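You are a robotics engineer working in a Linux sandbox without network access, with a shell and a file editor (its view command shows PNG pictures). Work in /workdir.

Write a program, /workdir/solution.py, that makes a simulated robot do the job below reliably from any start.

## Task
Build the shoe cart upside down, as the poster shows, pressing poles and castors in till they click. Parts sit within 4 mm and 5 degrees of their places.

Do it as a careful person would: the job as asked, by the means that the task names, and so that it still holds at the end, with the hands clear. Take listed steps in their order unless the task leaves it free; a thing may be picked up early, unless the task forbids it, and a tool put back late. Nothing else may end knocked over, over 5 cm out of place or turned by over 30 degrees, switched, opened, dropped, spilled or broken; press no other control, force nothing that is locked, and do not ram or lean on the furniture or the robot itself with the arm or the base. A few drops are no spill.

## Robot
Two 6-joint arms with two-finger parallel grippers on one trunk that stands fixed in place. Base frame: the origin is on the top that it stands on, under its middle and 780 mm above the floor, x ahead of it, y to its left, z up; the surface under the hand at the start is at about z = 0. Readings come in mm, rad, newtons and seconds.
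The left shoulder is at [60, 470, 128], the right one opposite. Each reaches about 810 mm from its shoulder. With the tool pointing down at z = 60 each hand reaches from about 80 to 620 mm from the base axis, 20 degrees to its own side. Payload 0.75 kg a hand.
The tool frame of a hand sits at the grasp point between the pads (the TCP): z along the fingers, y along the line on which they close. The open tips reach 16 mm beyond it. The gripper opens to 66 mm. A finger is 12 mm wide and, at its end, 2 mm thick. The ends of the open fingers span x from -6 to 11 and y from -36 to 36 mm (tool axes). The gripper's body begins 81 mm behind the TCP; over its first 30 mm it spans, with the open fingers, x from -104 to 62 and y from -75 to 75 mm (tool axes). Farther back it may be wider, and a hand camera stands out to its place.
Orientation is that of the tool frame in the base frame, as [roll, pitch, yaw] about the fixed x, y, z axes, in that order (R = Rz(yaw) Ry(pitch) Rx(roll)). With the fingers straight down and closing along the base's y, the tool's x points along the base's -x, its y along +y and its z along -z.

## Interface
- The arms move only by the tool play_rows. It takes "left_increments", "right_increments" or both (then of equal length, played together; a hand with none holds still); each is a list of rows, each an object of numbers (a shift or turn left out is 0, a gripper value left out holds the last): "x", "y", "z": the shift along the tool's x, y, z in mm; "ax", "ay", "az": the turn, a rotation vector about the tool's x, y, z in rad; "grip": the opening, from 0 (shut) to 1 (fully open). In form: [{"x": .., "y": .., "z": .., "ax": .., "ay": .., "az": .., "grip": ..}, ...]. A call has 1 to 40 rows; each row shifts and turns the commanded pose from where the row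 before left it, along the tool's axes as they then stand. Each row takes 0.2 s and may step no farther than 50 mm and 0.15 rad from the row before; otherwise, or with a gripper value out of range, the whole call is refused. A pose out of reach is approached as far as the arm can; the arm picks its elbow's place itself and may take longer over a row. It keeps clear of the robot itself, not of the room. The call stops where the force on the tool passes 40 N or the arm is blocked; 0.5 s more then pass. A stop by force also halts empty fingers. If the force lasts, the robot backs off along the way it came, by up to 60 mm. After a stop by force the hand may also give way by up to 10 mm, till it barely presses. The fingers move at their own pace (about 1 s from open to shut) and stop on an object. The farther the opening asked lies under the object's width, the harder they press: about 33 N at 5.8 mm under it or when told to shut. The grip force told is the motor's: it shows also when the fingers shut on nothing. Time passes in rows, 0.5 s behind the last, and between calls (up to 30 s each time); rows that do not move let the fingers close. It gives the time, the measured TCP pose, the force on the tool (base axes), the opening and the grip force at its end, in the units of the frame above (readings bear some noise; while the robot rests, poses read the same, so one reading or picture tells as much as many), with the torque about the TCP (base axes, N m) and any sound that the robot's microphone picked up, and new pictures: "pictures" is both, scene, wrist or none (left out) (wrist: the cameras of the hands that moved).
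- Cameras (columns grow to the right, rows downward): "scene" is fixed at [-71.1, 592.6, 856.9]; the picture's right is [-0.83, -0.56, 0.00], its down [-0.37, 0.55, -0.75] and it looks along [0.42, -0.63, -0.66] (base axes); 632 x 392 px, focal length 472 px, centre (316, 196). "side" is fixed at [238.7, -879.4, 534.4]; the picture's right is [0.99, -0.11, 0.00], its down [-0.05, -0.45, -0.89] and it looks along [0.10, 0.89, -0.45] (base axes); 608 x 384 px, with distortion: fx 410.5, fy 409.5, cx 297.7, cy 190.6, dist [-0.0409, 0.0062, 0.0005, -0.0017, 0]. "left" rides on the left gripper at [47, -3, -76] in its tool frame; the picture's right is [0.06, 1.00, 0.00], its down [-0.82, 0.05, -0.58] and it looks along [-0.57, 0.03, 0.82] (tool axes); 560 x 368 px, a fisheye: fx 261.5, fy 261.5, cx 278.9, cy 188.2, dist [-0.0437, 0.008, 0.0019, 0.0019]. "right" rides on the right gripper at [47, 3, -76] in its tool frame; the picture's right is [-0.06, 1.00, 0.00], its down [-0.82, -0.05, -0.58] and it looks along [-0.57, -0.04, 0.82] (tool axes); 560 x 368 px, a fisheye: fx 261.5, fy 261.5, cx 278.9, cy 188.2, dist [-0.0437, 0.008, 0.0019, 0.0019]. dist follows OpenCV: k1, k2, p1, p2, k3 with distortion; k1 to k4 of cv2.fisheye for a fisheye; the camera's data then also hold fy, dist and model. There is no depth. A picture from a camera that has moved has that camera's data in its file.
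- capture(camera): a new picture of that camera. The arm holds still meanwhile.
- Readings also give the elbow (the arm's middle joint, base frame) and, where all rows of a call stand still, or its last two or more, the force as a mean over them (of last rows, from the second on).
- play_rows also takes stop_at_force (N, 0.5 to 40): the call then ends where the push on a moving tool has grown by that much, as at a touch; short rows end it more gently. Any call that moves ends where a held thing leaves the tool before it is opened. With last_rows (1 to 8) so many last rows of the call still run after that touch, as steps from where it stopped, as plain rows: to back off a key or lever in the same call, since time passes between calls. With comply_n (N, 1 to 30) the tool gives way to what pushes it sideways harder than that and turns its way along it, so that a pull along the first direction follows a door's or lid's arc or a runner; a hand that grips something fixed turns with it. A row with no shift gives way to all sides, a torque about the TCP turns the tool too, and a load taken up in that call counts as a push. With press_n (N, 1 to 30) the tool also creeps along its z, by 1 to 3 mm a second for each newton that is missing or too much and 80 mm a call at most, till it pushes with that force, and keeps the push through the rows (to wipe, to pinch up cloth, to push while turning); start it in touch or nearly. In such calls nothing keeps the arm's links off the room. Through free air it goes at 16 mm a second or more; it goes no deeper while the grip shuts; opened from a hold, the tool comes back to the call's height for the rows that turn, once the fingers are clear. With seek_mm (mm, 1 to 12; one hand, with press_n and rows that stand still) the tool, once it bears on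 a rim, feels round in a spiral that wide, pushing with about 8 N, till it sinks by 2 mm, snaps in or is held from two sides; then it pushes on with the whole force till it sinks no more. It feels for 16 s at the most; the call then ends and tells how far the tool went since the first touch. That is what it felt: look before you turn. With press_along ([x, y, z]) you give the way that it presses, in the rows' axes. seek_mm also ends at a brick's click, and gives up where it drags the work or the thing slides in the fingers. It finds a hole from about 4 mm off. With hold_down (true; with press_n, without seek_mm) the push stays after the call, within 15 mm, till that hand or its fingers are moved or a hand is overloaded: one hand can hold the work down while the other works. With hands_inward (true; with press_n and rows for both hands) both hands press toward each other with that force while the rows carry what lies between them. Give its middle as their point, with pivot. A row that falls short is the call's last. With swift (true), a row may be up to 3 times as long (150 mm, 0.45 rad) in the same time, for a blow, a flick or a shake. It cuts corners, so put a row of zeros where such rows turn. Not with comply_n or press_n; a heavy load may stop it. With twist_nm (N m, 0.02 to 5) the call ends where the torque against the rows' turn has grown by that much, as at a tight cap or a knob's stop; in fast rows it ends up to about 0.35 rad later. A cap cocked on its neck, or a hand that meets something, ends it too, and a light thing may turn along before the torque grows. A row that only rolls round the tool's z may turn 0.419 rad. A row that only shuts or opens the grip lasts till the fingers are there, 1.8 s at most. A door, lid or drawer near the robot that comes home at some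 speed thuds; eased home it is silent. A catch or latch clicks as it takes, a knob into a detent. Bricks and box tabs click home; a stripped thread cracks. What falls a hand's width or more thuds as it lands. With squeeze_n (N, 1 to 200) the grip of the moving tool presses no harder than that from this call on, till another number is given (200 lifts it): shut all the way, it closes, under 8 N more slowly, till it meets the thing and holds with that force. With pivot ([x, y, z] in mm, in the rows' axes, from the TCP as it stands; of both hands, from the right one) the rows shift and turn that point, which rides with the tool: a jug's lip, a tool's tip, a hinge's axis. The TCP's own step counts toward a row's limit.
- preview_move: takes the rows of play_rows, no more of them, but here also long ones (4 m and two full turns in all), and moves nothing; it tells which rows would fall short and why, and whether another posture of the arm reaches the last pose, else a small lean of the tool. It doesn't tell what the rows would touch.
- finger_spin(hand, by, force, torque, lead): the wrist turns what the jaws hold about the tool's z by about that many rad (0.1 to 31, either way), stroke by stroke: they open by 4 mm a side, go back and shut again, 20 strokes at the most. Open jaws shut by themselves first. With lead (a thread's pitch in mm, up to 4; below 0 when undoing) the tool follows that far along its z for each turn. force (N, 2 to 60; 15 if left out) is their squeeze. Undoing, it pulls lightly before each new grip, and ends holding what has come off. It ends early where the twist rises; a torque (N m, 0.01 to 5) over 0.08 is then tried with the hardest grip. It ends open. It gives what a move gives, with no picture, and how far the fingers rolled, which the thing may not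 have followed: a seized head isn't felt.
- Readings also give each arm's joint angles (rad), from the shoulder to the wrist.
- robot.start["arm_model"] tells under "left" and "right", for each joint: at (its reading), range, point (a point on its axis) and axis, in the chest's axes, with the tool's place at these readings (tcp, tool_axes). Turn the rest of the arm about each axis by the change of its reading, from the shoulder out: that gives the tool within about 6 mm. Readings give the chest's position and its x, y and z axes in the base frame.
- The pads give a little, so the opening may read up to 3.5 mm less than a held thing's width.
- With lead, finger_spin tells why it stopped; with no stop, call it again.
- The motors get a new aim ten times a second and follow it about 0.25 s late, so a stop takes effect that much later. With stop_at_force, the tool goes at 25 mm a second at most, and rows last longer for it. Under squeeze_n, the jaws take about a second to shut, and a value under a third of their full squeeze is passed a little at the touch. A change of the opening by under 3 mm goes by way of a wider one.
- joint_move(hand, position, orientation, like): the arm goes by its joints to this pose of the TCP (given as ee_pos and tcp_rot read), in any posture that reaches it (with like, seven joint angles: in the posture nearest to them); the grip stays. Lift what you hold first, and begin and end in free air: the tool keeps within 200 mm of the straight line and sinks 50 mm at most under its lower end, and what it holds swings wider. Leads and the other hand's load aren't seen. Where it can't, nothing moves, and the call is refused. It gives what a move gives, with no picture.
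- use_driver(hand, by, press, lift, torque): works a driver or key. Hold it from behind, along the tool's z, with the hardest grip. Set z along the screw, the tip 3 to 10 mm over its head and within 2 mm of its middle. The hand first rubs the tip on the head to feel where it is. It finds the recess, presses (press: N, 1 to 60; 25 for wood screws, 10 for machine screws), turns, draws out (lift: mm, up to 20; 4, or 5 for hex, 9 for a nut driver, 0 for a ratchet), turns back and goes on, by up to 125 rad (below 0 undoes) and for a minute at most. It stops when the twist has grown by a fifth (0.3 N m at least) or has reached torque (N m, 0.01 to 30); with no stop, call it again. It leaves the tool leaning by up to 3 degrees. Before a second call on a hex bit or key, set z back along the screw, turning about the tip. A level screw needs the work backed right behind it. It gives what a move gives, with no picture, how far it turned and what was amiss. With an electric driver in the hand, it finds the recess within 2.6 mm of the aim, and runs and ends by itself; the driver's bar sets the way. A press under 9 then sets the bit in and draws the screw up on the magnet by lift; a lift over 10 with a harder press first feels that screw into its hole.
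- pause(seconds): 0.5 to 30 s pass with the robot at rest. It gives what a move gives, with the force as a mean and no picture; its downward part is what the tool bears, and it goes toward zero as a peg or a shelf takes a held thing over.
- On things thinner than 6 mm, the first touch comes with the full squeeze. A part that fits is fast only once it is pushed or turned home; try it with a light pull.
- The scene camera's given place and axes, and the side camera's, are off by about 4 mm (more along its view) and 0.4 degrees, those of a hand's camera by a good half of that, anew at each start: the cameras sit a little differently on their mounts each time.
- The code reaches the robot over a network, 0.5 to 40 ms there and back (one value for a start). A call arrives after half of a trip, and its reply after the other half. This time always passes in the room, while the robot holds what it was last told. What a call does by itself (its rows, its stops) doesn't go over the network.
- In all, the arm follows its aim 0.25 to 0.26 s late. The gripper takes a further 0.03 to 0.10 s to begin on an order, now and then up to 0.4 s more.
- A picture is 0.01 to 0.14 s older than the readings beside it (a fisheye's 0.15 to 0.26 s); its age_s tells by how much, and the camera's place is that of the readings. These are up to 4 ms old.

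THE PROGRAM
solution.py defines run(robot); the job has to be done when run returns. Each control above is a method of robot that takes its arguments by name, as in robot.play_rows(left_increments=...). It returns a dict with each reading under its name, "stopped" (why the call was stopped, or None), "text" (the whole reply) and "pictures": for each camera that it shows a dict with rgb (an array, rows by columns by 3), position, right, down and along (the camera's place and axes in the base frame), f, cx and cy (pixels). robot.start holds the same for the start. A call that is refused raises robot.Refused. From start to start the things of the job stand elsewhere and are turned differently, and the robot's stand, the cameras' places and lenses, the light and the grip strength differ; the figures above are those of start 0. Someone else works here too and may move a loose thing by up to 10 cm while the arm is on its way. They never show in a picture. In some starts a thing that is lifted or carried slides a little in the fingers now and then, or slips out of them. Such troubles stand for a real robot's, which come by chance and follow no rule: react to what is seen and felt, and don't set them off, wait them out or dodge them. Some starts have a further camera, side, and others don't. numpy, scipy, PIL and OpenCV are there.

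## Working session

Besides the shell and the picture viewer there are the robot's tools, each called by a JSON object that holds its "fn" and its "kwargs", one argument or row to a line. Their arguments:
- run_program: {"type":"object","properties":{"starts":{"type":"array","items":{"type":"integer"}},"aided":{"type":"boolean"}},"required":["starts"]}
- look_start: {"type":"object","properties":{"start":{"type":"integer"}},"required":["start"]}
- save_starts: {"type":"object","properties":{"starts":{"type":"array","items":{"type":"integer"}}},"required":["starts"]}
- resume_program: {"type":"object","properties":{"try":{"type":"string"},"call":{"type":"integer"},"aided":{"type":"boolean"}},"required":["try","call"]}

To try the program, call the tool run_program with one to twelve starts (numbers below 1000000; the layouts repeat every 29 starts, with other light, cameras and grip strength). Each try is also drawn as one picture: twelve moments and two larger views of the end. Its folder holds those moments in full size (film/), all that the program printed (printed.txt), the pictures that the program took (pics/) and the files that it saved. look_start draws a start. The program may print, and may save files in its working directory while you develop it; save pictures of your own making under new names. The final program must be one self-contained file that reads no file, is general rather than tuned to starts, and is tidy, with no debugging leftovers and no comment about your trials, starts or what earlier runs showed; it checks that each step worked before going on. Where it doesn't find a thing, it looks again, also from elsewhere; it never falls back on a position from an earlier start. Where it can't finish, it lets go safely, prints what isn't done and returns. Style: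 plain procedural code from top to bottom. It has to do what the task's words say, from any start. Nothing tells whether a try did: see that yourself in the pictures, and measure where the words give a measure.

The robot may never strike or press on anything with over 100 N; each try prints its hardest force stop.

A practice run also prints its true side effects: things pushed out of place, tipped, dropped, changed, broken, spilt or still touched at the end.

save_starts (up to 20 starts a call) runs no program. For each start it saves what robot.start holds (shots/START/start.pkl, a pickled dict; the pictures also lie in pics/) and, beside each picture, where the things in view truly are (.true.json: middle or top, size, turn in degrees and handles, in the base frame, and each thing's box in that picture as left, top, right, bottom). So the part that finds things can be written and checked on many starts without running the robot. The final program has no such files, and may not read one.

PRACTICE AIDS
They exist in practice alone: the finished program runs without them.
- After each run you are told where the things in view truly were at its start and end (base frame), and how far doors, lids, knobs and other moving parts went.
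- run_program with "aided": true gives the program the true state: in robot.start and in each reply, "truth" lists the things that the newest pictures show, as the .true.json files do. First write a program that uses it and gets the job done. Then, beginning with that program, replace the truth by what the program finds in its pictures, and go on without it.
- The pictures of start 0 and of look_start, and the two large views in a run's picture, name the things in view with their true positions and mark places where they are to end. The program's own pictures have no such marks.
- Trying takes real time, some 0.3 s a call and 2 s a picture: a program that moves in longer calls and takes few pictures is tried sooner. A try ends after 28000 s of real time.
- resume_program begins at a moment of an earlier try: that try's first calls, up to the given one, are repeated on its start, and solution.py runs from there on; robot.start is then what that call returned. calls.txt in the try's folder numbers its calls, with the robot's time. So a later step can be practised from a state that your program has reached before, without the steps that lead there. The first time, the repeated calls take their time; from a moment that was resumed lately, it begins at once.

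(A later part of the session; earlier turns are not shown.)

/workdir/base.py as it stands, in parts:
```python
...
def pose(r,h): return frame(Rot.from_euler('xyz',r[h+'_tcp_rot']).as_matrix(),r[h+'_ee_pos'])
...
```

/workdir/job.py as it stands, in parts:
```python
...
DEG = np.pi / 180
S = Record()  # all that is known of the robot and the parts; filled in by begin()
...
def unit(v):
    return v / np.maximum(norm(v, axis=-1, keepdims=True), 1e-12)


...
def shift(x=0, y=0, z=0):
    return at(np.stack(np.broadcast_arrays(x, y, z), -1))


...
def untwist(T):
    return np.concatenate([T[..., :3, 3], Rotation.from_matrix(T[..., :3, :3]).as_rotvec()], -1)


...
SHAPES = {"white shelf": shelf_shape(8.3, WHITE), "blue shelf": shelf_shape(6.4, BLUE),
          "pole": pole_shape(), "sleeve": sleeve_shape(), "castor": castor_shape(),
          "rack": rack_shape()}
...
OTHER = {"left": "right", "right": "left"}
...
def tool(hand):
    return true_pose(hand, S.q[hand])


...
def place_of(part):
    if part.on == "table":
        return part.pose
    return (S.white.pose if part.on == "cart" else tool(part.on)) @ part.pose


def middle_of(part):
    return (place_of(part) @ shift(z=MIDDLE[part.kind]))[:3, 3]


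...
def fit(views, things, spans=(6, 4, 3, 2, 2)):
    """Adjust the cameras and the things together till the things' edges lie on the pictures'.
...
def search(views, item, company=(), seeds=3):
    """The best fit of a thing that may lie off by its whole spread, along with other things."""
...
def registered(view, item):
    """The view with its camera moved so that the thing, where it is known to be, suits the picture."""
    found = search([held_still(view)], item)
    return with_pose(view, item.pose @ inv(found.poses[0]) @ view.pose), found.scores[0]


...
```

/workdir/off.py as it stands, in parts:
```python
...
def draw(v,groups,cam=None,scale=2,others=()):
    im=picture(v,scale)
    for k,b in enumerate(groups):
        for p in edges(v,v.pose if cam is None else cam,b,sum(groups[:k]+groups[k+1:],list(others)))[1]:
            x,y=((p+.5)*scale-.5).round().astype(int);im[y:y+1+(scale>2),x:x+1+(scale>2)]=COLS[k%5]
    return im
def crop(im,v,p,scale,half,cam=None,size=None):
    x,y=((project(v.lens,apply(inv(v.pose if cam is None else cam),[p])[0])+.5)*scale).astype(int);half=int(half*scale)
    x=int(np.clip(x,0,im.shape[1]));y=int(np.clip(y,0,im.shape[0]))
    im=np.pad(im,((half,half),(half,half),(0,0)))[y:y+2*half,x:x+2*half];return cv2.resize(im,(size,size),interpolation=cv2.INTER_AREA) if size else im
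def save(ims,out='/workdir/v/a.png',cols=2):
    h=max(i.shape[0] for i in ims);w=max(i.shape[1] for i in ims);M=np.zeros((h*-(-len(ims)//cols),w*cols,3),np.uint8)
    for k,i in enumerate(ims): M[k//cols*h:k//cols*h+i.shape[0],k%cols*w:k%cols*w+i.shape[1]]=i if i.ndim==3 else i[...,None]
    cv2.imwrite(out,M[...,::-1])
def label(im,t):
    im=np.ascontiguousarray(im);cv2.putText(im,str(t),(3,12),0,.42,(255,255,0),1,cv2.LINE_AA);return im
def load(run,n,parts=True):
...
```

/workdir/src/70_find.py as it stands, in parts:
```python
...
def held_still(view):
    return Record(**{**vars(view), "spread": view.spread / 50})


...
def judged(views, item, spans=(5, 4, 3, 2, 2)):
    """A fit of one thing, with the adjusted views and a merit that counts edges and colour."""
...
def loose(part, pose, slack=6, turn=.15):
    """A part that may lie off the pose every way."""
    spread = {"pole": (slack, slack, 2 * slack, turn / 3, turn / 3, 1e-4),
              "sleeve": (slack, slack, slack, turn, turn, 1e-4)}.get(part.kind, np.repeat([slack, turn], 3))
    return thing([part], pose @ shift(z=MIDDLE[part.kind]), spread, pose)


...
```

View /workdir/v/a.png

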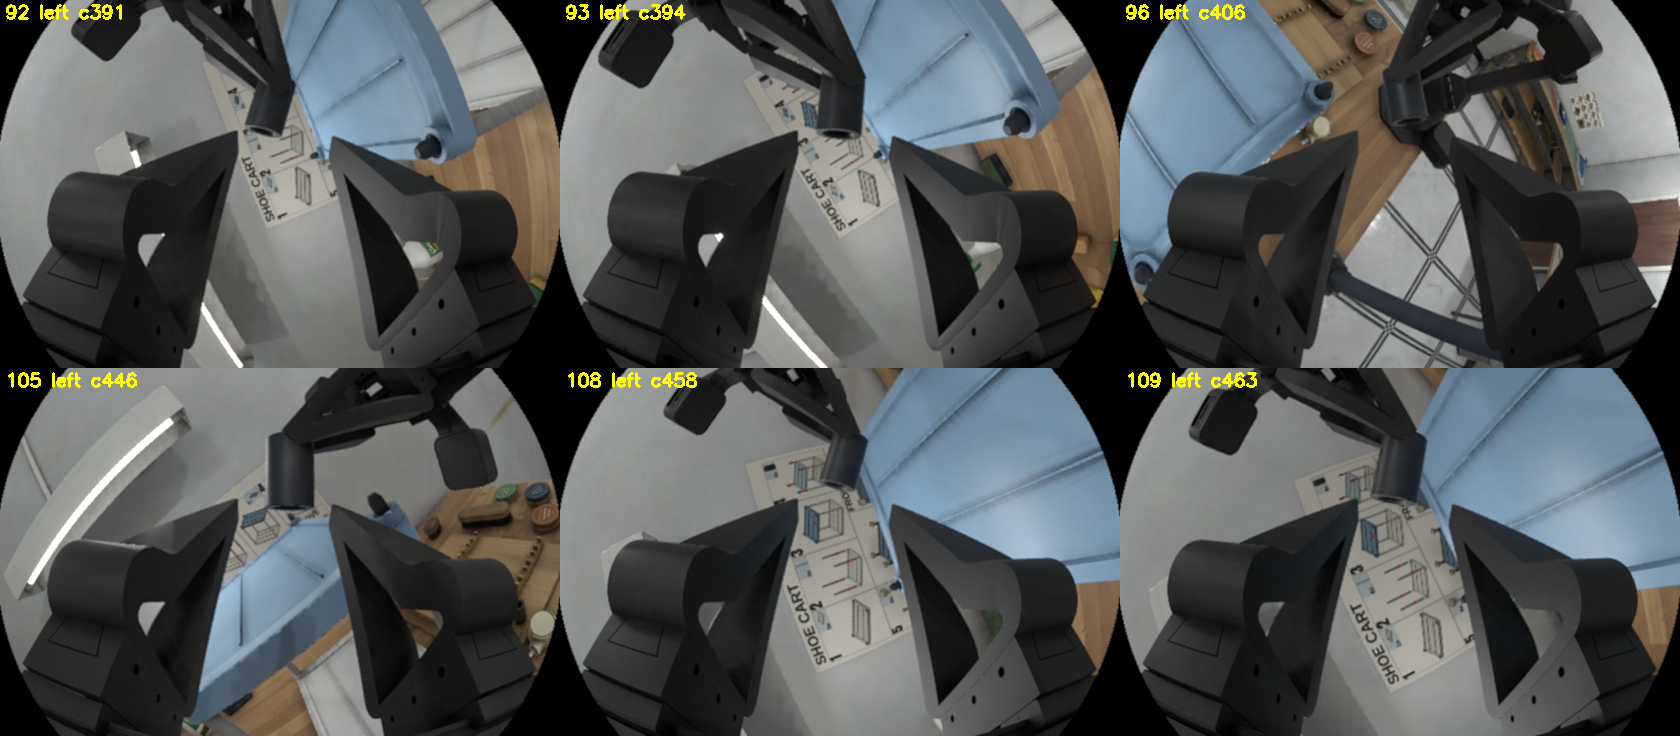

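```bash
cd /workdir; cat src/60_vision.py; cat off.py
```

```text
# ---------------------------------------------------------------- pictures

def project(lens, points):
    """Pixels of points that are given in the camera's frame."""
    x, y, z = np.moveaxis(points, -1, 0)
    k = lens.get("dist")
    if lens.get("model") == "fisheye":
        radius = np.hypot(x, y) + 1e-9
        angle = np.arctan2(radius, z)
        scale = angle * np.polyval([*k[::-1], 1], angle * angle) / radius
        u, v = x * scale, y * scale
    else:
        u, v = (np.clip(a / np.maximum(z, 1), -1.3, 1.3) for a in (x, y))
        if k is not None:
            square = u * u + v * v
            scale = np.polyval([k[4], k[1], k[0], 1], square)
            u, v = (u * scale + 2 * k[2] * u * v + k[3] * (square + 2 * u * u),
                    v * scale + 2 * k[3] * u * v + k[2] * (square + 2 * v * v))
    return np.stack([lens["cx"] + lens["f"] * u, lens["cy"] + lens.get("fy", lens["f"]) * v], -1)


def sample(image, pixels):
    """The image's values between its pixels; 0 outside it."""
    flat = pixels.reshape(-1, 2).astype(np.float32)
    table = np.pad(flat, ((0, 512 - len(flat) % 512), (0, 0))).reshape(-1, 512, 2)
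    values = cv2.remap(image, table, None, cv2.INTER_LINEAR).reshape((-1,) + image.shape[2:])
    return values[:len(flat)].reshape(pixels.shape[:-1] + image.shape[2:])


def blur(image, sigma):
    return cv2.GaussianBlur(image, (0, 0), sigma)


def camera_pose(picture):
    u, _, v = np.linalg.svd(np.array([picture[k] for k in ("right", "down", "along")]).T)
    return frame(u @ v, picture["position"])


def silhouette(lens, solids, T, grow):
    """Where solids at the camera-frame pose T lie in the picture."""
    mask = np.zeros(lens["rgb"].shape[:2], np.uint8)
    share = np.linspace(0, 1, 5)[:, None, None]
    for solid in solids:
        points = solid.edges[:, 0] * share + solid.edges[:, 1] * (1 - share)
        pixels = project(lens, apply(T, points.reshape(-1, 3)))
        cv2.fillConvexPoly(mask, cv2.convexHull(pixels.round().astype(np.int32)), 1)
    return cv2.dilate(mask, cv2.getStructuringElement(cv2.MORPH_ELLIPSE, (2 * grow + 1,) * 2)) > 0


def free_area(hand, gap, tips_free=False):
    """The part of a hand camera's picture that shows neither its fingers nor the lens's rim."""
    lens, area = S.lenses[hand], np.zeros(S.lenses[hand]["rgb"].shape[:2], np.float32)
    rows, columns = np.indices(area.shape)
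    area[3:-3, 3:-3] = (np.hypot(columns - lens["cx"], rows - lens["cy"]) <= 272)[3:-3, 3:-3]
    fingers = finger_shape(round(gap)).solids[2 * tips_free:]
    return area * ~silhouette(lens, fingers, inv(S.mount[hand]), 12 if tips_free else 4)


def share_in_view(hand, gap, points):
    """How plainly the hand's camera sees points that are given in its frame, on the average."""
    return sample(blur(free_area(hand, gap), 6), project(S.lenses[hand], points)).mean(-1)


def make_view(camera, picture, tips_free=False):
    """A picture made ready for fitting, with the camera's pose and the arms that may hide things."""
    rgb = blur(picture["rgb"].astype(np.float32), .7)
    red, green, blue = np.moveaxis(rgb, -1, 0)
    hues = blur(np.dstack([2 * (red - blue), 3 * green - 1.5 * (red + blue)]), .7)
    view = Record(camera=camera, lens=picture, features=np.dstack([rgb.mean(2), hues]),
                  tints=np.log(rgb + 8) @ np.float32([[1 / 3, 1, -.5], [1 / 3, 0, 1], [1 / 3, -1, -.5]]),
                  level=blur(rgb.mean(2), 4) + 25, fields={}, usable=np.zeros(red.shape, np.float32),
                  pose=camera_pose(picture), spread=np.array([4, 4, 6, .007, .007, .007]),
                  arms=[b for hand in OTHER if hand != camera for b in arm_bodies(hand)])
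    view.usable[3:-3, 3:-3] = 1
    if camera in OTHER:
        view.q, view.pose = S.q[camera].copy(), tool(camera) @ S.mount[camera]
        view.spread = np.array([2, 2, 2, .008, .008, .008])
        view.usable = free_area(camera, opening(camera), tips_free)
    dx, dy = (cv2.Sobel(view.features, -1, *d) / 8 / view.level[..., None] for d in ((1, 0), (0, 1)))
    xx, xy, yy = (blur((a * b).sum(2), 1.2) * view.usable for a, b in ((dx, dx), (dx, dy), (dy, dy)))
    view.grain = np.dstack([xx - yy, 2 * xy]) / (xx + yy + .03 ** 2)[..., None]
    return view


def take(*cameras):
    """New views, taken once the arms have come to rest."""
    call("pause", seconds=.5)
    return [make_view(c, call("capture", camera=c)["pictures"][c]) for c in cameras]


def likeness(view, colour):
    """How much each pixel has the colour, from 0 to 1."""
    if colour not in view.fields:
        tints = np.maximum(view.tints - S.white_tint[view.camera], [DARKEST, -9, -9])
        view.fields[colour] = np.exp(-.3 * np.float32(((tints - colour[0]) / colour[1]) ** 2).sum(2) ** 1.5)
    return view.fields[colour]


def edge_field(view, colour, softness):
    """For each pixel the grain of the picture's edges, and the way in which the colour ends."""
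    if (colour, softness) not in view.fields:
        like = blur(likeness(view, colour), 1.2)
        fall = np.dstack([-.35 * cv2.Sobel(like, -1, *d) * view.usable for d in ((1, 0), (0, 1))])
        view.fields[colour, softness] = blur(np.dstack([view.grain, fall]), softness)
    return view.fields[colour, softness]


# ---------------------------------------------------------------- fitting shapes to edges

def hidden(bodies, eye, points):
    """Which of the points have one of the bodies between them and the eye."""
    result = np.zeros(len(points), bool)
    length = norm(points - eye, axis=1)
    rays = (points - eye) / length[:, None]
    for form, T in bodies:
        origin, local = (eye - T[:3, 3]) @ T[:3, :3], rays @ T[:3, :3]
        for solid in form.solids:
            middle = solid.middle - origin
            near = np.flatnonzero(middle @ middle - (local @ middle) ** 2 < solid.radius ** 2)
            if len(near):
                slope = local[near] @ solid.planes[:, :3].T + 1e-9
                depth = -(solid.planes[:, :3] @ origin + solid.planes[:, 3] + .15) / slope
                enter = np.where(slope < 0, depth, 0).max(1)
                leave = np.where(slope > 0, depth, np.inf).min(1)
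                result[near] |= (enter < leave) & (enter < length[near] - 1)
    return result


def contour(form, eye):
    """Points on the shape's edges that face the eye, and the steps along them, anticlockwise."""
    pieces = [form.lines[(unit(eye - form.lines[:, 0]) * form.lines[:, 2]).sum(1) > .12, :2]]
    for solid in form.solids:
        one, two = (((eye - solid.edges[:, 0]) * solid.edges[:, k]).sum(1) > 0 for k in (2, 3))
        ends = solid.edges[(one != two) | (one & two & solid.crease), :2]
        inward = (np.cross(ends[:, 1] - ends[:, 0], eye - ends[:, 0]) * (solid.middle - ends[:, 0])).sum(1)
        pieces.append(np.where(inward[:, None, None] < 0, ends, ends[:, ::-1]))
    a, b = np.vstack(pieces).transpose(1, 0, 2)
    count = np.maximum(1, np.round(norm(b - a, axis=1) / form.step)).astype(int)
    k = np.repeat(np.arange(len(a)), count)
    along = ((b - a) / count[:, None])[k]
    return a[k] + along * (np.arange(len(k)) - (np.cumsum(count) - count)[k] + .5)[:, None], along


def edges(view, camera, bodies, others):
    """The bodies' edge points that the camera sees: in space, in the picture, normals, weights."""
    eye, points, along = camera[:3, 3], [], []
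    for form, T in bodies:
        p, a = contour(form, (eye - T[:3, 3]) @ T[:3, :3])
        points.append(apply(T, p))
        along.append(a @ T[:3, :3].T)
    points, along = np.vstack(points), np.vstack(along)
    local = apply(inv(camera), points)
    pixels = project(view.lens, local)
    tangent = (project(view.lens, local + .02 * along @ camera[:3, :3]) - pixels) * 50
    seen = (sample(view.usable, pixels) > .9) & (local[:, 2] > 5) & (norm(tangent, axis=1) > .2)
    seen[seen] = ~hidden(bodies + others + view.arms, eye, points[seen])
    return (points[seen], pixels[seen], unit(tangent[seen])[:, ::-1] * [-1, 1],
            np.minimum(norm(tangent[seen], axis=1) / 4, 1))


def nearest_edge(view, pixels, normals, span):
    """How far along each normal the picture has an edge, and how clear that is."""
    offsets = steps(-span - 1.5, span + 1.5, .5)
    line = pixels[:, None] + normals[:, None] * offsets[:, None]
    side = normals[:, None, ::-1] * [1, -1]
    values = sum(sample(view.features, line + k * side) for k in (-1, 0, 1)) / 3
    slope = norm(values[:, 4:] - values[:, :-4], axis=2) / 2
    slope *= (sample(view.usable, line[:, 2:-2]) > .9) / (sample(view.level, pixels)[:, None] + 1e-3)
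    before, here, after, offsets = slope[:, :-2], slope[:, 1:-1], slope[:, 2:], offsets[3:-3]
    peak = (here >= before) & (here > after) & (here > .012)
    best = (peak * here / (here + .08) * np.exp(-1.4 * (offsets / span) ** 2)).argmax(1)
    a, b, c, found = (m[np.arange(len(best)), best] for m in (before, here, after, peak))
    offset = offsets[best] + .25 * (a - c) / np.minimum(a - 2 * b + c, -1e-6)
    return found * offset, found * b / (b + .04)


def thing(parts, pivot, spread, pose=None):
    """Parts that move as one in a fit, about the pivot and by about the spread along its axes."""
    move = np.eye(4) if pose is None else pose @ inv(place_of(parts[0]))
    return Record(parts=parts, pose=pivot, spread=np.array(spread, float),
                  bodies=[(SHAPES[p.kind], inv(pivot) @ move @ place_of(p)) for p in parts])


def placed(item, pose):
    return [(form, pose @ T) for form, T in item.bodies]


def bystanders(things):
    """The bodies that are not being fitted, but may hide those that are."""
    fitted = {id(part) for item in things for part in item.parts}
    return [body(part) for part in S.parts if id(part) not in fitted]


def fit(views, things, spans=(6, 4, 3, 2, 2)):
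    """Adjust the cameras and the things together till the things' edges lie on the pictures'.

    Gives the cameras' and the things' new poses, each first part's pose, how much of each thing's
    outline was found (and, by view, found and expected) and the covariance of the adjustments.
    """
    items, n, others = views + things, len(views), bystanders(things)
    spread = np.array([item.spread for item in items])
    x, prior = np.zeros(spread.size), np.eye(spread.size)
    poses, tally = np.array([item.pose for item in items]), np.zeros((n, len(things), 2))
    for span in spans:
        rows, bodies = [], [placed(item, T) for item, T in zip(things, poses[n:])]
        for i, j in np.ndindex(n, len(things)):
            view, rest_of = views[i], sum(bodies[:j] + bodies[j + 1:], others)
            points, pixels, normals, weight = edges(view, poses[i], bodies[j], rest_of)
            offset, clear = nearest_edge(view, pixels, normals, span)
            tally[i, j] = weight @ (clear * np.exp(-offset ** 2 / 2)), weight.sum()
            local = apply(inv(poses[i]), points)
            nudged = project(view.lens, local[:, None] + .01 * np.eye(3)) - pixels[:, None]
            pull = (nudged * normals[:, None]).sum(2) * 100 @ poses[i, :3, :3].T
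            slopes = np.zeros((len(points),) + spread.shape)
            for k, sign in ((i, -1), (n + j, 1)):
                moment = np.cross(points - poses[k, :3, 3], pull)
                slopes[:, k] = sign * np.c_[pull @ poses[k, :3, :3], moment @ poses[k, :3, :3]]
            rows.append(((slopes * spread).reshape(len(points), x.size), offset, weight * clear))
        slopes, offset, weight = (np.concatenate(column) for column in zip(*rows))
        change = 0 * x
        for scale in np.maximum(span / np.array([1, 2, 3.5, 3.5]), .6):
            trust = weight / ((1 + ((offset - slopes @ change) / scale) ** 2) * (1 + span / 4)) ** 2
            information = slopes.T @ (slopes * trust[:, None]) + prior
            change = np.linalg.solve(information, slopes.T @ (trust * offset) - x)
        x, poses = x + change, poses @ twist(change.reshape(-1, 6) * spread)
    found, expected = tally.sum(0).T
    return Record(cameras=poses[:n], poses=poses[n:], tally=tally, effort=x @ x,
                  places=[T @ item.bodies[0][1] for item, T in zip(things, poses[n:])],
                  scores=found / (expected + 3),
                  covariance=inv(information) * np.outer(spread, spread))


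def agreement(views, item, moves, softness=.1, count=100):
    """How well the thing's outline suits edges and colours after each of the given small moves."""
    total, weights = np.zeros(len(moves)), 3
    bodies, others = placed(item, item.pose), bystanders([item])
    for view, colour in product(views, {form.colour: None for form, _ in bodies}):
        own = [b for b in bodies if b[0].colour == colour]
        points, _, normals, weight = edges(view, view.pose, own, bodies + others)
        some = slice(None, None, len(points) // count + 1)
        x, y = normals[some].T
        pixels = project(view.lens, apply(inv(view.pose) @ moves, points[some]))
        field = sample(edge_field(view, colour, softness), pixels)
        expected = np.c_[x * x - y * y, 2 * x * y, x, y] * weight[some, None] * some.step
        total += field.reshape(len(moves), -1) @ expected.ravel()
        weights += weight.sum()
    return total / weights


def about(pivot, offsets):
    """Moves by the given shifts and turns in the pivot's frame."""
    return pivot @ twist(offsets) @ inv(pivot)


def aligned(view, item, span):
    """The view with its hand turned at the wrist, by up to span, so that it best suits the thing."""
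    turns = grid([0], [0], [0], *[steps(-span, span, .011)] * 2, steps(-span, span, .02))
    wrist = backed(view.pose @ inv(S.mount[view.camera]), HAND_LENGTH)
    moves = about(frame(view.pose[:3, :3], wrist[:3, 3]), turns[norm(turns, axis=1) <= span])
    best = moves[agreement([view], item, moves, 2.5).argmax()]
    return Record(**{**vars(view), "pose": inv(best) @ view.pose})


def search(views, item, company=(), seeds=3):
    """The best fit of a thing that may lie off by its whole spread, along with other things."""
    offsets = np.zeros((1, 6))
    for scale, softness in ((1, 2.5), (.35, 1.2), (.12, .1)):
        parents = offsets[np.arange(1000) % len(offsets)]
        tries = np.vstack([offsets, parents + S.random.normal(size=(1000, 6)) * item.spread * scale])
        merit = agreement(views, item, about(item.pose, tries), softness)
        merit -= .002 * ((tries / item.spread) ** 2).sum(1)
        offsets = []
        while len(offsets) < 12 and merit.max() > -np.inf:
            offsets.append(tries[merit.argmax()])
            merit[norm((tries - offsets[-1]) / item.spread, axis=1) < scale + .2] = -np.inf
        offsets = np.array(offsets)
    starts = [item] + [Record(**{**vars(item), "pose": item.pose @ twist(x)}) for x in offsets[:seeds]]
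    return max((fit(views, [start, *company]) for start in starts), key=lambda f: f.scores.sum())


# ---------------------------------------------------------------- choosing where to look from

def look_at(hand, point, distance, elevations=(50, 90), unlike=(), show=None, novelty=None, avoid=()):
    """Bring a hand's camera to where it sees the point, from another side than the given eyes
    and clear of the bodies to avoid. Gives the view, or None."""
    n, draw = 5000, S.random.uniform
    show = point + grid(*[(-20, 20)] * 3) if show is None else show
    lengths = distance * draw(.85, 1.5, n)
    T = (at(point) @ rz(draw(-np.pi, np.pi, n)) @ ry(np.pi / 2 + draw(*elevations, n) * DEG)
         @ shift(z=-lengths) @ rz(draw(-np.pi, np.pi, n)) @ rx(draw(-12, 12, n) * DEG)
         @ ry(draw(12, 50, n) * DEG) @ at(-S.mount[hand][:3, 3]))
    q, possible = posture(hand, T)
    q, cameras, lengths = q[possible], T[possible] @ S.mount[hand], lengths[possible]
    eyes = cameras[:, :3, 3]
    cost = 2.5 * lengths / distance + .5 * strain(q) + sweep(q, S.q[hand]) / 900
    cost += 6 * (1 - share_in_view(hand, opening(hand), apply(inv(cameras), show)))
    cost += novelty(q) if novelty else 0
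    for eye in unlike:
        cost += 3 * (unit(eyes - point) @ unit(eye - point)) ** 2
    best, blocks = [], obstacles(hand) + blocks_of(avoid)
    for some in np.array_split(cost.argsort(), 5):
        if len(best) < 25 and len(some):
            room = arm_clearance(hand, q[some], opening(hand), blocks, S.held[hand], True)
            best = [*best, *some[room > S.margin]][:25]
    screens = FIXTURES + arm_bodies(OTHER[hand])
    screens += [body(p) for p in S.parts if norm(middle_of(p) - point) > 30]
    probes = point + 11 * np.vstack([np.eye(3)[:2], -np.eye(3)[:2], [0, 0, 0]])
    best.sort(key=lambda k: cost[k] + 3 * hidden(screens, eyes[k], probes).mean())
    for k in best[:3]:
        try:
            travel(hand, q[k])
            return take(hand)[0]
        except Trouble as trouble:
            print("looking from elsewhere:", trouble)
    return None


"""offline helpers"""
import os;os.environ['OMP_NUM_THREADS']='1'
import build,job,pickle,json,glob,time,tab
from job import *
np.set_printoptions(suppress=True,linewidth=200,precision=2)
def fake(s):
    st=pickle.load(open(f'/workdir/shots/{s}/start.pkl','rb'))
    S.reply=st;S.q={h:read_joints(h) for h in OTHER};S.errors={h:0*ERROR_SPREAD for h in OTHER};S.parts=[];S.held={h:None for h in OTHER};S.rack=None
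    S.random=np.random.default_rng(0);S.margin=16;S.white_tint={};S.lenses=st["pictures"];S.clutter_height=45
    S.mount={h:inv(frame(Rotation.from_euler('xyz',st[h+'_tcp_rot']).as_matrix(),st[h+'_ee_pos']))@camera_pose(st['pictures'][h]) for h in OTHER}
    return st
def picture(v,scale=1,gamma=.7):
    im=((v.lens['rgb']/255.)**gamma*255).astype(np.uint8);return cv2.resize(im,None,fx=scale,fy=scale,interpolation=cv2.INTER_CUBIC)
COLS=[(255,0,0),(0,255,0),(255,0,255),(0,255,255),(255,255,0)]
def draw(v,groups,cam=None,scale=2,others=()):
    im=picture(v,scale)
    for k,b in enumerate(groups):
        for p in edges(v,v.pose if cam is None else cam,b,sum(groups[:k]+groups[k+1:],list(others)))[1]:
            x,y=((p+.5)*scale-.5).round().astype(int);im[y:y+1+(scale>2),x:x+1+(scale>2)]=COLS[k%5]
    return im
def crop(im,v,p,scale,half,cam=None,size=None):
    x,y=((project(v.lens,apply(inv(v.pose if cam is None else cam),[p])[0])+.5)*scale).astype(int);half=int(half*scale)
    x=int(np.clip(x,0,im.shape[1]));y=int(np.clip(y,0,im.shape[0]))
    im=np.pad(im,((half,half),(half,half),(0,0)))[y:y+2*half,x:x+2*half];return cv2.resize(im,(size,size),interpolation=cv2.INTER_AREA) if size else im
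def save(ims,out='/workdir/v/a.png',cols=2):
    h=max(i.shape[0] for i in ims);w=max(i.shape[1] for i in ims);M=np.zeros((h*-(-len(ims)//cols),w*cols,3),np.uint8)
    for k,i in enumerate(ims): M[k//cols*h:k//cols*h+i.shape[0],k%cols*w:k%cols*w+i.shape[1]]=i if i.ndim==3 else i[...,None]
    cv2.imwrite(out,M[...,::-1])
def label(im,t):
    im=np.ascontiguousarray(im);cv2.putText(im,str(t),(3,12),0,.42,(255,255,0),1,cv2.LINE_AA);return im
def load(run,n,parts=True):
    d=pickle.load(open(glob.glob(f'/workdir/runs/{run}/views/%03d.pkl'%n)[0],'rb'))
    S.q=d['q'];S.errors=d['errors'];S.mount=d['mount'];S.white_tint=d.get('white',{'left':np.array([5.18,-.01,.03]),'right':np.array([5.13,-.03,.03])});S.clutter_height=45;S.reply={h+'_finger_gap':d['gaps'][h] for h in OTHER}
    S.held={h:None for h in OTHER};S.random=getattr(S,'random',None) or np.random.default_rng(0);S.margin=18
    if parts:
        S.parts=[]
        for k,on,T in d['parts']: new_part(k,T).was=on
        if S.parts: S.white,S.blue=S.parts[:2]
    S.lenses={**pickle.load(open('/workdir/shots/0/start.pkl','rb'))['pictures'],d['camera']:d['lens']} if not hasattr(S,'lenses') else {**S.lenses,d['camera']:d['lens']}
    v=make_view(d['camera'],d['lens']);v.truth=d['truth'];v.n=n;return v
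def room(wall=740,y=5): S.furniture,S.clutter=([moved(shift(wall,y),b) for b in bl] for bl in (FURNITURE,SIDE_CLUTTER))
room()
def state(path):
    d,c,v=pickle.load(open('/workdir/runs/'+path,'rb'));vars(S).update(d)
```

```bash
cd /workdir; cat > t85.py <<'E'
from off import *
ims=[]
for a in sys.argv[1:] if (sys:=__import__('sys')) else 0:
    s,n=a.split(':');view=load('032_start'+s,int(n));part=[p for p in S.parts if p.was in OTHER][0]
    item=loose(part,place_of(part),7,.04);v2,sc=registered(view,item)
    found=fit([v2],[loose(part,place_of(part),.2,.002)])
    P=view.pose@inv(found.cameras[0])@found.places[0]
    j=judged([held_still(view)],loose(part,P,.5,.005),(3,2,2))
    s2=search([held_still(view)],loose(part,place_of(part),7,.12));j2=judged([held_still(view)],loose(part,s2.places[0],.5,.005),(3,2,2))
    print(a,round(sc,2),found.scores.round(2),found.tally.round(0).ravel(),'merit %.2f'%j.merit,(untwist(inv(place_of(part))@P)*[1,1,1,57,57,57]).round(1),'| wide %.2f %.2f'%(s2.scores[0],j2.merit),(untwist(inv(place_of(part))@s2.places[0])*[1,1,1,57,57,57]).round(1))
    im=draw(view,[[(SHAPES[part.kind],P)],[(SHAPES[part.kind],s2.places[0])]][:1],scale=4)
    ims.append(label(crop(im,view,(P@shift(z=17))[:3,3],4,50),a))
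save(ims,cols=4)
E
python t85.py 34:89 34:92 36:92 36:93 36:96 36:104 36:105 36:108 36:109 41:106 41:109 41:110 30:86 30:87 46:80 46:81; sed -n 1,60p src/70_find.py
```

```text
34:89 0.24 [0.24] [11. 45.] merit 0.23 [ 4.3  0.8  3.6 -9.2  0.6 -0. ] | wide 0.28 0.31 [  6.6 -15.7   9.4 -16.9   2.8  -0.1]
34:92 0.19 [0.19] [11. 54.] merit 0.24 [-19.2  -9.    4.3  -3.3   4.6  -0.1] | wide 0.52 0.77 [-20.1  -2.8   2.6 -11.9  27.2  -1.4]
36:92 0.5 [0.47] [28. 57.] merit 0.62 [-9.1  0.3 -6.6  0.9  8.1  0. ] | wide 0.62 0.70 [-9.5 -7.4 -7.5 -0.4 12.1 -0.2]
36:93 0.5 [0.53] [36. 64.] merit 0.62 [-10.6  -6.5  -6.5  -0.3   9.2  -0. ] | wide 0.58 0.69 [-11.1  -4.3  -8.3  12.6  10.2  -0.1]
36:96 0.34 [0.33] [20. 57.] merit 0.38 [-4.3 -0.2 -7.1 -3.3  5.1  0. ] | wide 0.55 0.56 [-12.1   2.4  -3.9   1.1  20.1  -0.5]
36:104 0.44 [0.44] [26. 57.] merit 0.61 [-6.2 -7.8 -1.7 -1.5  8.7  0. ] | wide 0.65 0.82 [-7.1 -4.7 -1.8 -2.3 15.3  0.1]
36:105 0.35 [0.35] [23. 64.] merit 0.51 [-7.  -5.5 -2.8 -1.3  6.2  0. ] | wide 0.61 0.78 [-5.3  5.5 -4.5 -1.  13.9  0.2]
36:108 0.41 [0.42] [25. 56.] merit 0.51 [-5.4  6.2  0.8  1.7  6.   0. ] | wide 0.62 0.66 [-8.2 -0.9 -0.5 -2.3 13.2  0.3]
36:109 0.38 [0.39] [26. 65.] merit 0.49 [-6.4 -0.4  1.5  1.4  6.2 -0. ] | wide 0.60 0.67 [-8.9 -3.5  0.  10.2 15.4 -0. ]
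41:106 0.39 [0.38] [22. 55.] merit 0.55 [ -6.4 -10.2  -0.5  -2.3   6.5  -0. ] | wide 0.61 0.78 [ -7.8   3.1  -5.9 -14.7  13.9  -0. ]
41:109 0.4 [0.41] [24. 57.] merit 0.50 [-3.8 -1.3  0.3 -2.1  6.5 -0.1] | wide 0.56 0.63 [-7.5  7.4 -1.1 -5.3 14.1 -0.2]
41:110 0.36 [0.36] [17. 45.] merit 0.53 [-5.9 -6.3 -0.1 -4.9  6.2 -0. ] | wide 0.58 0.74 [-10.9   5.3  -2.1 -10.7  13.1   0.1]
30:86 0.43 [0.43] [26. 57.] merit 0.55 [-5.3 -0.2 -7.1 -0.7  5.  -0. ] | wide 0.64 0.69 [-7.1  0.6 -8.  -3.8 12.3  0.2]
30:87 0.39 [0.38] [24. 59.] merit 0.55 [-7.2  4.1 -5.3  0.5  4.5  0. ] | wide 0.64 0.68 [-8.8 -3.4 -8.2 -2.6 11.8  0.3]
46:80 0.56 [0.61] [37. 57.] merit 0.60 [  2.7   5.8 -12.6  -1.8   4.1  -0. ] | wide 0.57 0.59 [  2.8   4.9 -12.1  -0.2   4.    0. ]
46:81 0.58 [0.62] [39. 60.] merit 0.63 [  1.9   3.4 -10.9  -0.    2.6  -0. ] | wide 0.57 0.66 [ 2.   1.9 -9.4 -5.2  2.5  0. ]
# ---------------------------------------------------------------- finding things by colour

# How each kind looks from above as it lies: heights, half length, half width, free margin.
FOOTPRINT = {"white shelf": ((24,), 180, 115, 15), "blue shelf": ((24,), 180, 115, 15),
             "pole": ((10, 28), 130, 7, 12), "sleeve": ((14, 25, 36), 11, 11, 14),
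             "castor": ((26, 44, 62), 18, 18, 18)}
CELL = 3
TABLE_X, TABLE_Y = steps(21, 750, CELL), steps(-621, 621, CELL)


def open_area(view):
    """The picture's parts that show neither its rim nor an arm nor what stands up from the cart."""
    if "open" not in view.fields:
        screens = view.arms + [body(p) for p in S.parts if p.on == "cart" and p is not S.blue]
        masks = [silhouette(view.lens, form.solids, inv(view.pose) @ T, 2) for form, T in screens]
        view.fields["open"] = view.usable * ~np.any(masks, 0)
    return view.fields["open"]


def tints_at(view, points):
    pixels = project(view.lens, apply(inv(view.pose), points))
    return sample(view.tints, pixels)[sample(open_area(view), pixels) > .9]


def colour_at(view, colour, points):
    pixels = project(view.lens, apply(inv(view.pose), points))
    return sample(likeness(view, colour) * open_area(view), pixels)


def guess_white(view):
    """Tell from the table's wood how white will look to this camera."""
    tints = tints_at(view, grid(TABLE_X[30:-10:4], TABLE_Y[::4], [0]))
    wood = tints[tints[:, 1] >= np.percentile(tints[:, 1], 60)]
    S.white_tint[view.camera] = np.median(wood, 0) - WOOD[0]


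def learn_white(views):
    """Note how the white shelf looks in one camera's views."""
    deck = apply(S.white.pose, grid(steps(-140, 140, 20), steps(-80, 40, 20), [20]))
    S.white_tint[views[0].camera] = np.median(np.vstack([tints_at(v, deck) for v in views]), 0)


def note_room(views, abreast, doubt):
    """Place the room by where the table's wood ends at the wall."""
    xs, balance = steps(560, 860, 3), 0
    points = grid(xs, abreast + steps(-500, 300, 10), [0])
    for view in views:
        seen = sample(open_area(view), project(view.lens, apply(inv(view.pose), points)))
        balance += (colour_at(view, WOOD, points) - .25 * seen).reshape(len(xs), -1).sum(1)
    corner = shift(xs[np.cumsum(balance).argmax()] - doubt, abreast)
    S.furniture, S.clutter = ([moved(corner, b) for b in blocks] for blocks in (FURNITURE, SIDE_CLUTTER))


def colour_plan(colour, views, height):
    """How much the level at that height has the colour, seen from above."""
    points = grid(TABLE_X, TABLE_Y, [height]).reshape(len(TABLE_X), len(TABLE_Y), 3)
    total, weights = 3e-10, 1e-9
    for view in views:
        pixels = project(view.lens, apply(inv(view.pose), points))
        rays = points - view.pose[:3, 3]
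```

View /workdir/v/a.png

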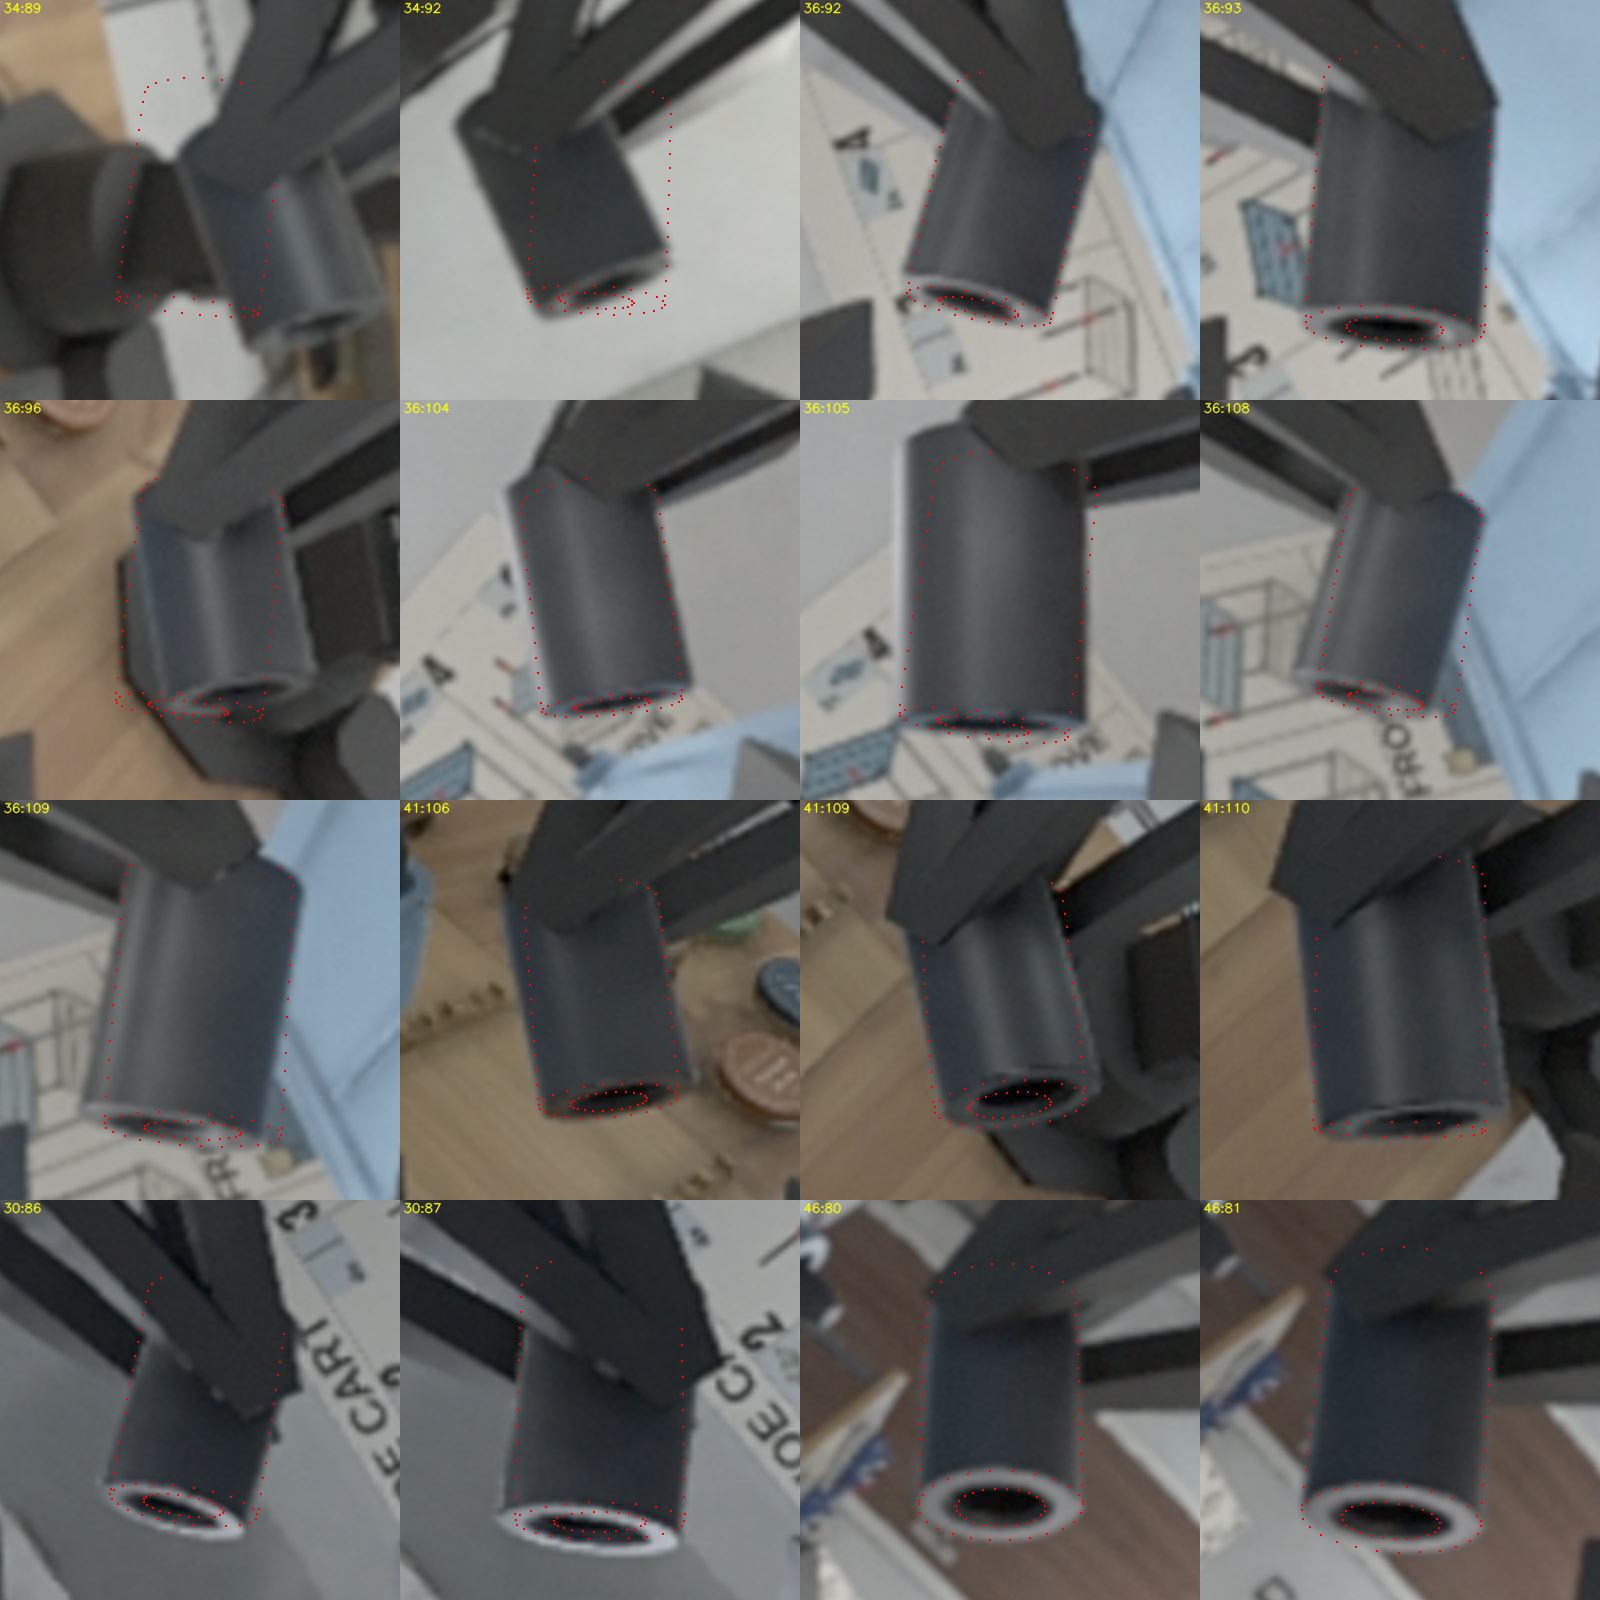

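```bash
cd /workdir; cat > t86.py <<'E'
from off import *
import sys
ims=[]
for a in sys.argv[1:]:
    s,n=a.split(':');view=held_still(load('032_start'+s,int(n)));T=tool(view.camera)
    part=min([p for p in S.parts if p.kind=='sleeve'],key=lambda p:norm(middle_of(p)-T[:3,3]))
    f=search([view],loose(part,place_of(part),6,.06));P=f.places[0]
    print(a,part.was,'prior tilt',(place_of(part)[:2,2]*57).round(1),'fit tilt',(P[:2,2]*57).round(1),f.scores.round(2),'angle to ray %.0f'%(np.arccos(abs(unit(P[:3,3]-view.pose[:3,3])@P[:3,2]))/DEG))
    im=draw(view,[[(SHAPES[part.kind],P)]],scale=4)
    ims.append(label(crop(im,view,(P@shift(z=17))[:3,3],4,50),a))
save(ims,cols=4)
E
python t86.py 36:88 36:89 36:90 36:91 34:84 34:85 34:86 34:87 46:75 46:76 46:77 46:78; sed -n 60,223p src/70_find.py
```

```text
36:88 table prior tilt [ 1.6 -0.7] fit tilt [5.7 2.1] [0.7] angle to ray 4
36:89 table prior tilt [ 1.6 -0.7] fit tilt [2.8 0.2] [0.74] angle to ray 4
36:90 right prior tilt [-12.7  -0.3] fit tilt [-11.8   0.9] [0.66] angle to ray 3
36:91 right prior tilt [  3.  -51.8] fit tilt [  3.  -51.7] [0.59] angle to ray 2
34:84 table prior tilt [ 0.3 -0.8] fit tilt [  0.5 -10.7] [0.67] angle to ray 4
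34:85 table prior tilt [ 1.4 -9.8] fit tilt [  1.1 -13.2] [0.57] angle to ray 5
34:86 table prior tilt [  0.6 -15.1] fit tilt [  1.7 -20. ] [0.57] angle to ray 4
34:87 right prior tilt [ -1.2 -20.9] fit tilt [ -1.2 -20.8] [0.55] angle to ray 3
46:75 table prior tilt [-0.7 -0.4] fit tilt [ 0.5 -1.6] [0.59] angle to ray 10
46:76 table prior tilt [-3.2 -9.4] fit tilt [ -4.6 -12.9] [0.42] angle to ray 5
46:77 table prior tilt [ -3.5 -15.1] fit tilt [ -4.  -19.4] [0.5] angle to ray 4
46:78 right prior tilt [ -3.4 -20.2] fit tilt [ -1.8 -13.1] [0.45] angle to ray 7
        rays = points - view.pose[:3, 3]
        sharpness = view.lens["f"] * rays[..., 2] / (rays ** 2).sum(2)
        weight = sample(open_area(view), pixels) * sharpness ** 4
        total, weights = total + weight * sample(likeness(view, colour), pixels), weights + weight
    return np.float32(total / weights)


def spots(kind, views, count, known=(), floor=0):
    """Places, with a heading, where the floor has a patch like that kind, off the known blocks.
    The floor is the table, or else the fitted blue shelf at the height given."""
    heights, length, width, margin = FOOTPRINT[kind]
    heights = floor + np.array(heights)
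    cells, count_out = grid(TABLE_X, TABLE_Y, [24]), int((np.hypot(length, width) + margin) / CELL)
    side = CELL * steps(-count_out, count_out, 1)
    plans = [colour_plan(SHAPES[kind].colour, views, height) for height in heights]
    response, best = np.zeros(len(cells)), np.zeros((len(cells), 2))
    for yaw in steps(-90, 88, 2) * DEG if length > width else [0]:
        x, y, _ = np.abs(apply(rz(-yaw), grid(side, side, [0]))).T.reshape(3, len(side), -1)
        out = np.maximum(x - length, y - width) if length > width else np.hypot(x, y) - width
        inside, around = out <= 0, (out > margin / 3) & (out < margin)
        kernel = inside / inside.sum() - around / around.sum()
        for height, plan in zip(heights, plans):
            here = cv2.filter2D(plan, -1, kernel, borderType=cv2.BORDER_CONSTANT).ravel()
            best[here > response], response = (height, yaw), np.maximum(here, response)
    cells[:, 2], result = best[:, 0], []
    response[clearance(np.c_[cells, 0 * response][:, None], known) < 5] = 0
    if floor and kind in DRUMS:
        response[(np.abs(apply(inv(S.white.pose), cells)[:, :2]) > (180, 115)).any(1)] = 0
    while len(result) < count and response.max() > .12:
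        result.append(at(cells[response.argmax()]) @ rz(best[response.argmax(), 1]))
        x, y, _ = np.abs(apply(inv(result[-1]), cells)).T
        response[(x < length + margin) & (y < width + margin)] = 0
    return result


def held_still(view):
    return Record(**{**vars(view), "spread": view.spread / 50})


def find_shelf(shelf, views):
    """Find a shelf on the table. It is level, unless it would then run into the other one."""
    other, fits = blocks_of([body(S.blue if shelf is S.white else S.white)]), []
    for spot in spots(shelf.kind, views, 2):
        pose = raised(spot, -spot[2, 3])
        found = search(views, thing([shelf], pose, (8, 8, .5, .002, .002, .03), pose))
        if shelf is S.blue and clearance(balls_at(SHAPES[shelf.kind], found.places[0]), other) < -6:
            pose = raised(found.places[0], 14)
            found = search(views, thing([shelf], pose, (8, 8, 3, .08, .04, .03), pose))
        fits.append(found)
    best = max(fits, key=lambda f: f.tally[..., 0].sum(), default=None)
    if not best or best.scores[0] < .35:
        return False
    shelf.pose = best.places[0]
    return True


def find_cart(base, views):
    """Find the white shelf with all that is fitted to it, by its uppermost shelf."""
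    kind, floor = ("blue shelf", SEAT["blue shelf"]) if S.blue.on == "cart" else (base.kind, 0)
    parts = [base] + [p for p in S.parts if p.on == "cart"]
    poses = [base.pose] + [raised(spot, -spot[2, 3]) for spot in spots(kind, views, 2, floor=floor)]
    best = max((search(views, thing(parts, T, (8, 8, 2, .002, .002, .03), T)) for T in poses),
               key=lambda f: f.tally[..., 0].sum())
    if best.scores[0] > .4:
        base.pose = best.places[0]
    return best.scores[0] > .4


def with_pose(view, pose):
    return Record(**{**vars(view), "pose": pose})


def lone(part, form, pose, spread=(6, .2)):
    """A shape at a pose that stands for the part in a fit."""
    return Record(parts=[part], pose=pose, spread=np.repeat(spread, 3), bodies=[(form, np.eye(4))])


def find_drum(part, spot, views):
    """The best fits of a small part's main cylinder near the spot, whichever way it points."""
    drum, guesses = DRUMS[part.kind][0], []
    shifts = grid(steps(-16, 16, 2), steps(-16, 16, 2), (-12, 0, 12))
    tilts = (0, 1), (90, 10), (18, 6), (36, 12), (54, 16), (72, 18)
    for tilt, count in tilts[:2] if (part.kind, part.on) == ("sleeve", "table") else tilts:
        for yaw in np.arange(count) * (180 if tilt == 90 else 360) / count:
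            item = lone(part, drum, at(spot) @ rz(yaw * DEG) @ ry(tilt * DEG))
            merit, offsets = 0, []
            for view in views:
                moves = shifts @ view.pose[:3, :3].T
                suits = agreement([view], item, at(moves), 1.8, 60) - (norm(moves, axis=1) / 90) ** 2
                merit, offsets = merit + suits.max(), offsets + [moves[suits.argmax()]]
            guesses.append((merit, item.pose, np.array(offsets)))
    fits = []
    for _, pose, offsets in sorted(guesses, key=lambda g: -g[0])[:4]:
        rays = [unit(spot + offset - view.pose[:3, 3]) for offset, view in zip(offsets, views)]
        across = np.array([np.eye(3) - .85 * np.outer(ray, ray) for ray in rays])
        common = np.linalg.solve(across.sum(0), np.einsum("nij,nj->i", across, offsets))
        shifted = [with_pose(view, at(a @ (common - offset)) @ view.pose)
                   for view, a, offset in zip(views, across, offsets)]
        fits.append(judged(shifted, lone(part, drum, at(common) @ pose), (5, 4, 3)))
    return sorted(fits, key=lambda f: -f.merit)


def coverage(views, form, pose):
    """How much of its colour a shape covers, less what it covers of others, per view in cm^2."""
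    total = 0
    for view in views:
        local = inv(view.pose) @ pose
        if ("cover", form.colour) not in view.fields:
            like = likeness(view, form.colour)
            view.fields["cover", form.colour] = np.clip(5 * like - 1, -1, 1) * open_area(view)
        inside = silhouette(view.lens, form.solids[:3], local, 0)
        pixel = norm(apply(local, [form.solids[0].middle])) / view.lens["f"]
        total += view.fields["cover", form.colour][inside].sum() * pixel ** 2
    return total / 100 / len(views)


def judged(views, item, spans=(5, 4, 3, 2, 2)):
    """A fit of one thing, with the adjusted views and a merit that counts edges and colour."""
    found = fit(views, [item], spans)
    found.views = [with_pose(view, T) for view, T in zip(views, found.cameras)]
    suits = agreement(found.views, with_pose(item, found.poses[0]), np.eye(4)[None])[0]
    found.merit = (found.scores[0] + suits) / 2
    return found


def loose(part, pose, slack=6, turn=.15):
    """A part that may lie off the pose every way."""
    spread = {"pole": (slack, slack, 2 * slack, turn / 3, turn / 3, 1e-4),
              "sleeve": (slack, slack, slack, turn, turn, 1e-4)}.get(part.kind, np.repeat([slack, turn], 3))
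    return thing([part], pose @ shift(z=MIDDLE[part.kind]), spread, pose)


def recognise(part, spot, views):
    """The best fit of a small part however it lies near the spot, and its lead over other poses."""
    form, inside, fits = SHAPES[part.kind], DRUMS[part.kind][1], []
    for drum in find_drum(part, spot, views)[:2]:
        turns = grid((0, 180), steps(0, 345, 15)) * DEG if part.kind == "castor" else np.zeros((1, 2))
        poses = drum.poses[0] @ rx(turns[:, 0]) @ rz(turns[:, 1]) @ inv(inside)
        suits = np.array([coverage(drum.views, form, T) - 9 * (T[2, 3] < -10) for T in poses])
        fits += [judged(drum.views, loose(part, T)) for T in poses[(-suits).argsort()[:8]]]
    outline = np.array([f.tally[..., 1].sum() + 1 for f in fits])
    ranks = np.array([(f.merit - .4) * length / outline.mean() + coverage(f.views, form, f.places[0]) / 20
                      for f, length in zip(fits, outline)])
    best = fits[ranks.argmax()]
    unlike = [norm(untwist(inv(best.places[0]) @ f.places[0])[3:]) > 25 * DEG for f in fits]
    best.lead = ranks.max() - ranks[unlike].max(initial=0) if part.kind == "castor" else 1
    return best


def find_pole(pole, spot, views):
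    """The best fit of a pole that is seen at the spot, at any height. Its tip is at the dark end."""
    tip, spread = grid([0], [0], steps(265, 305, 5)), (3, 3, 10, .015, .015, 1e-4)
    ray = spot[:3, 3] - min((view.pose[:3, 3] for view in views), key=lambda eye: norm(eye - spot[:3, 3]))
    fits = []
    for height, way in product(FOOTPRINT["pole"][0], (1, -1)):
        pose = at(ray * (height - spot[2, 3]) / ray[2]) @ spot @ ry(way * 90 * DEG) @ shift(z=-130)
        found = search(views, thing([pole], pose @ shift(z=154), spread, pose), seeds=1)
        fits.append(judged(views, thing([pole], found.poses[0], spread, found.places[0]), (2, 2)))
        points = apply(found.places[0], tip)
        dark = np.array([(colour_at(v, BLACK, points).sum(), len(tints_at(v, points))) for v in views]).sum(0)
        fits[-1].merit += .4 * (dark[0] + .5) / (dark[1] + 2) - .4
    return max(fits, key=lambda f: f.merit)
```

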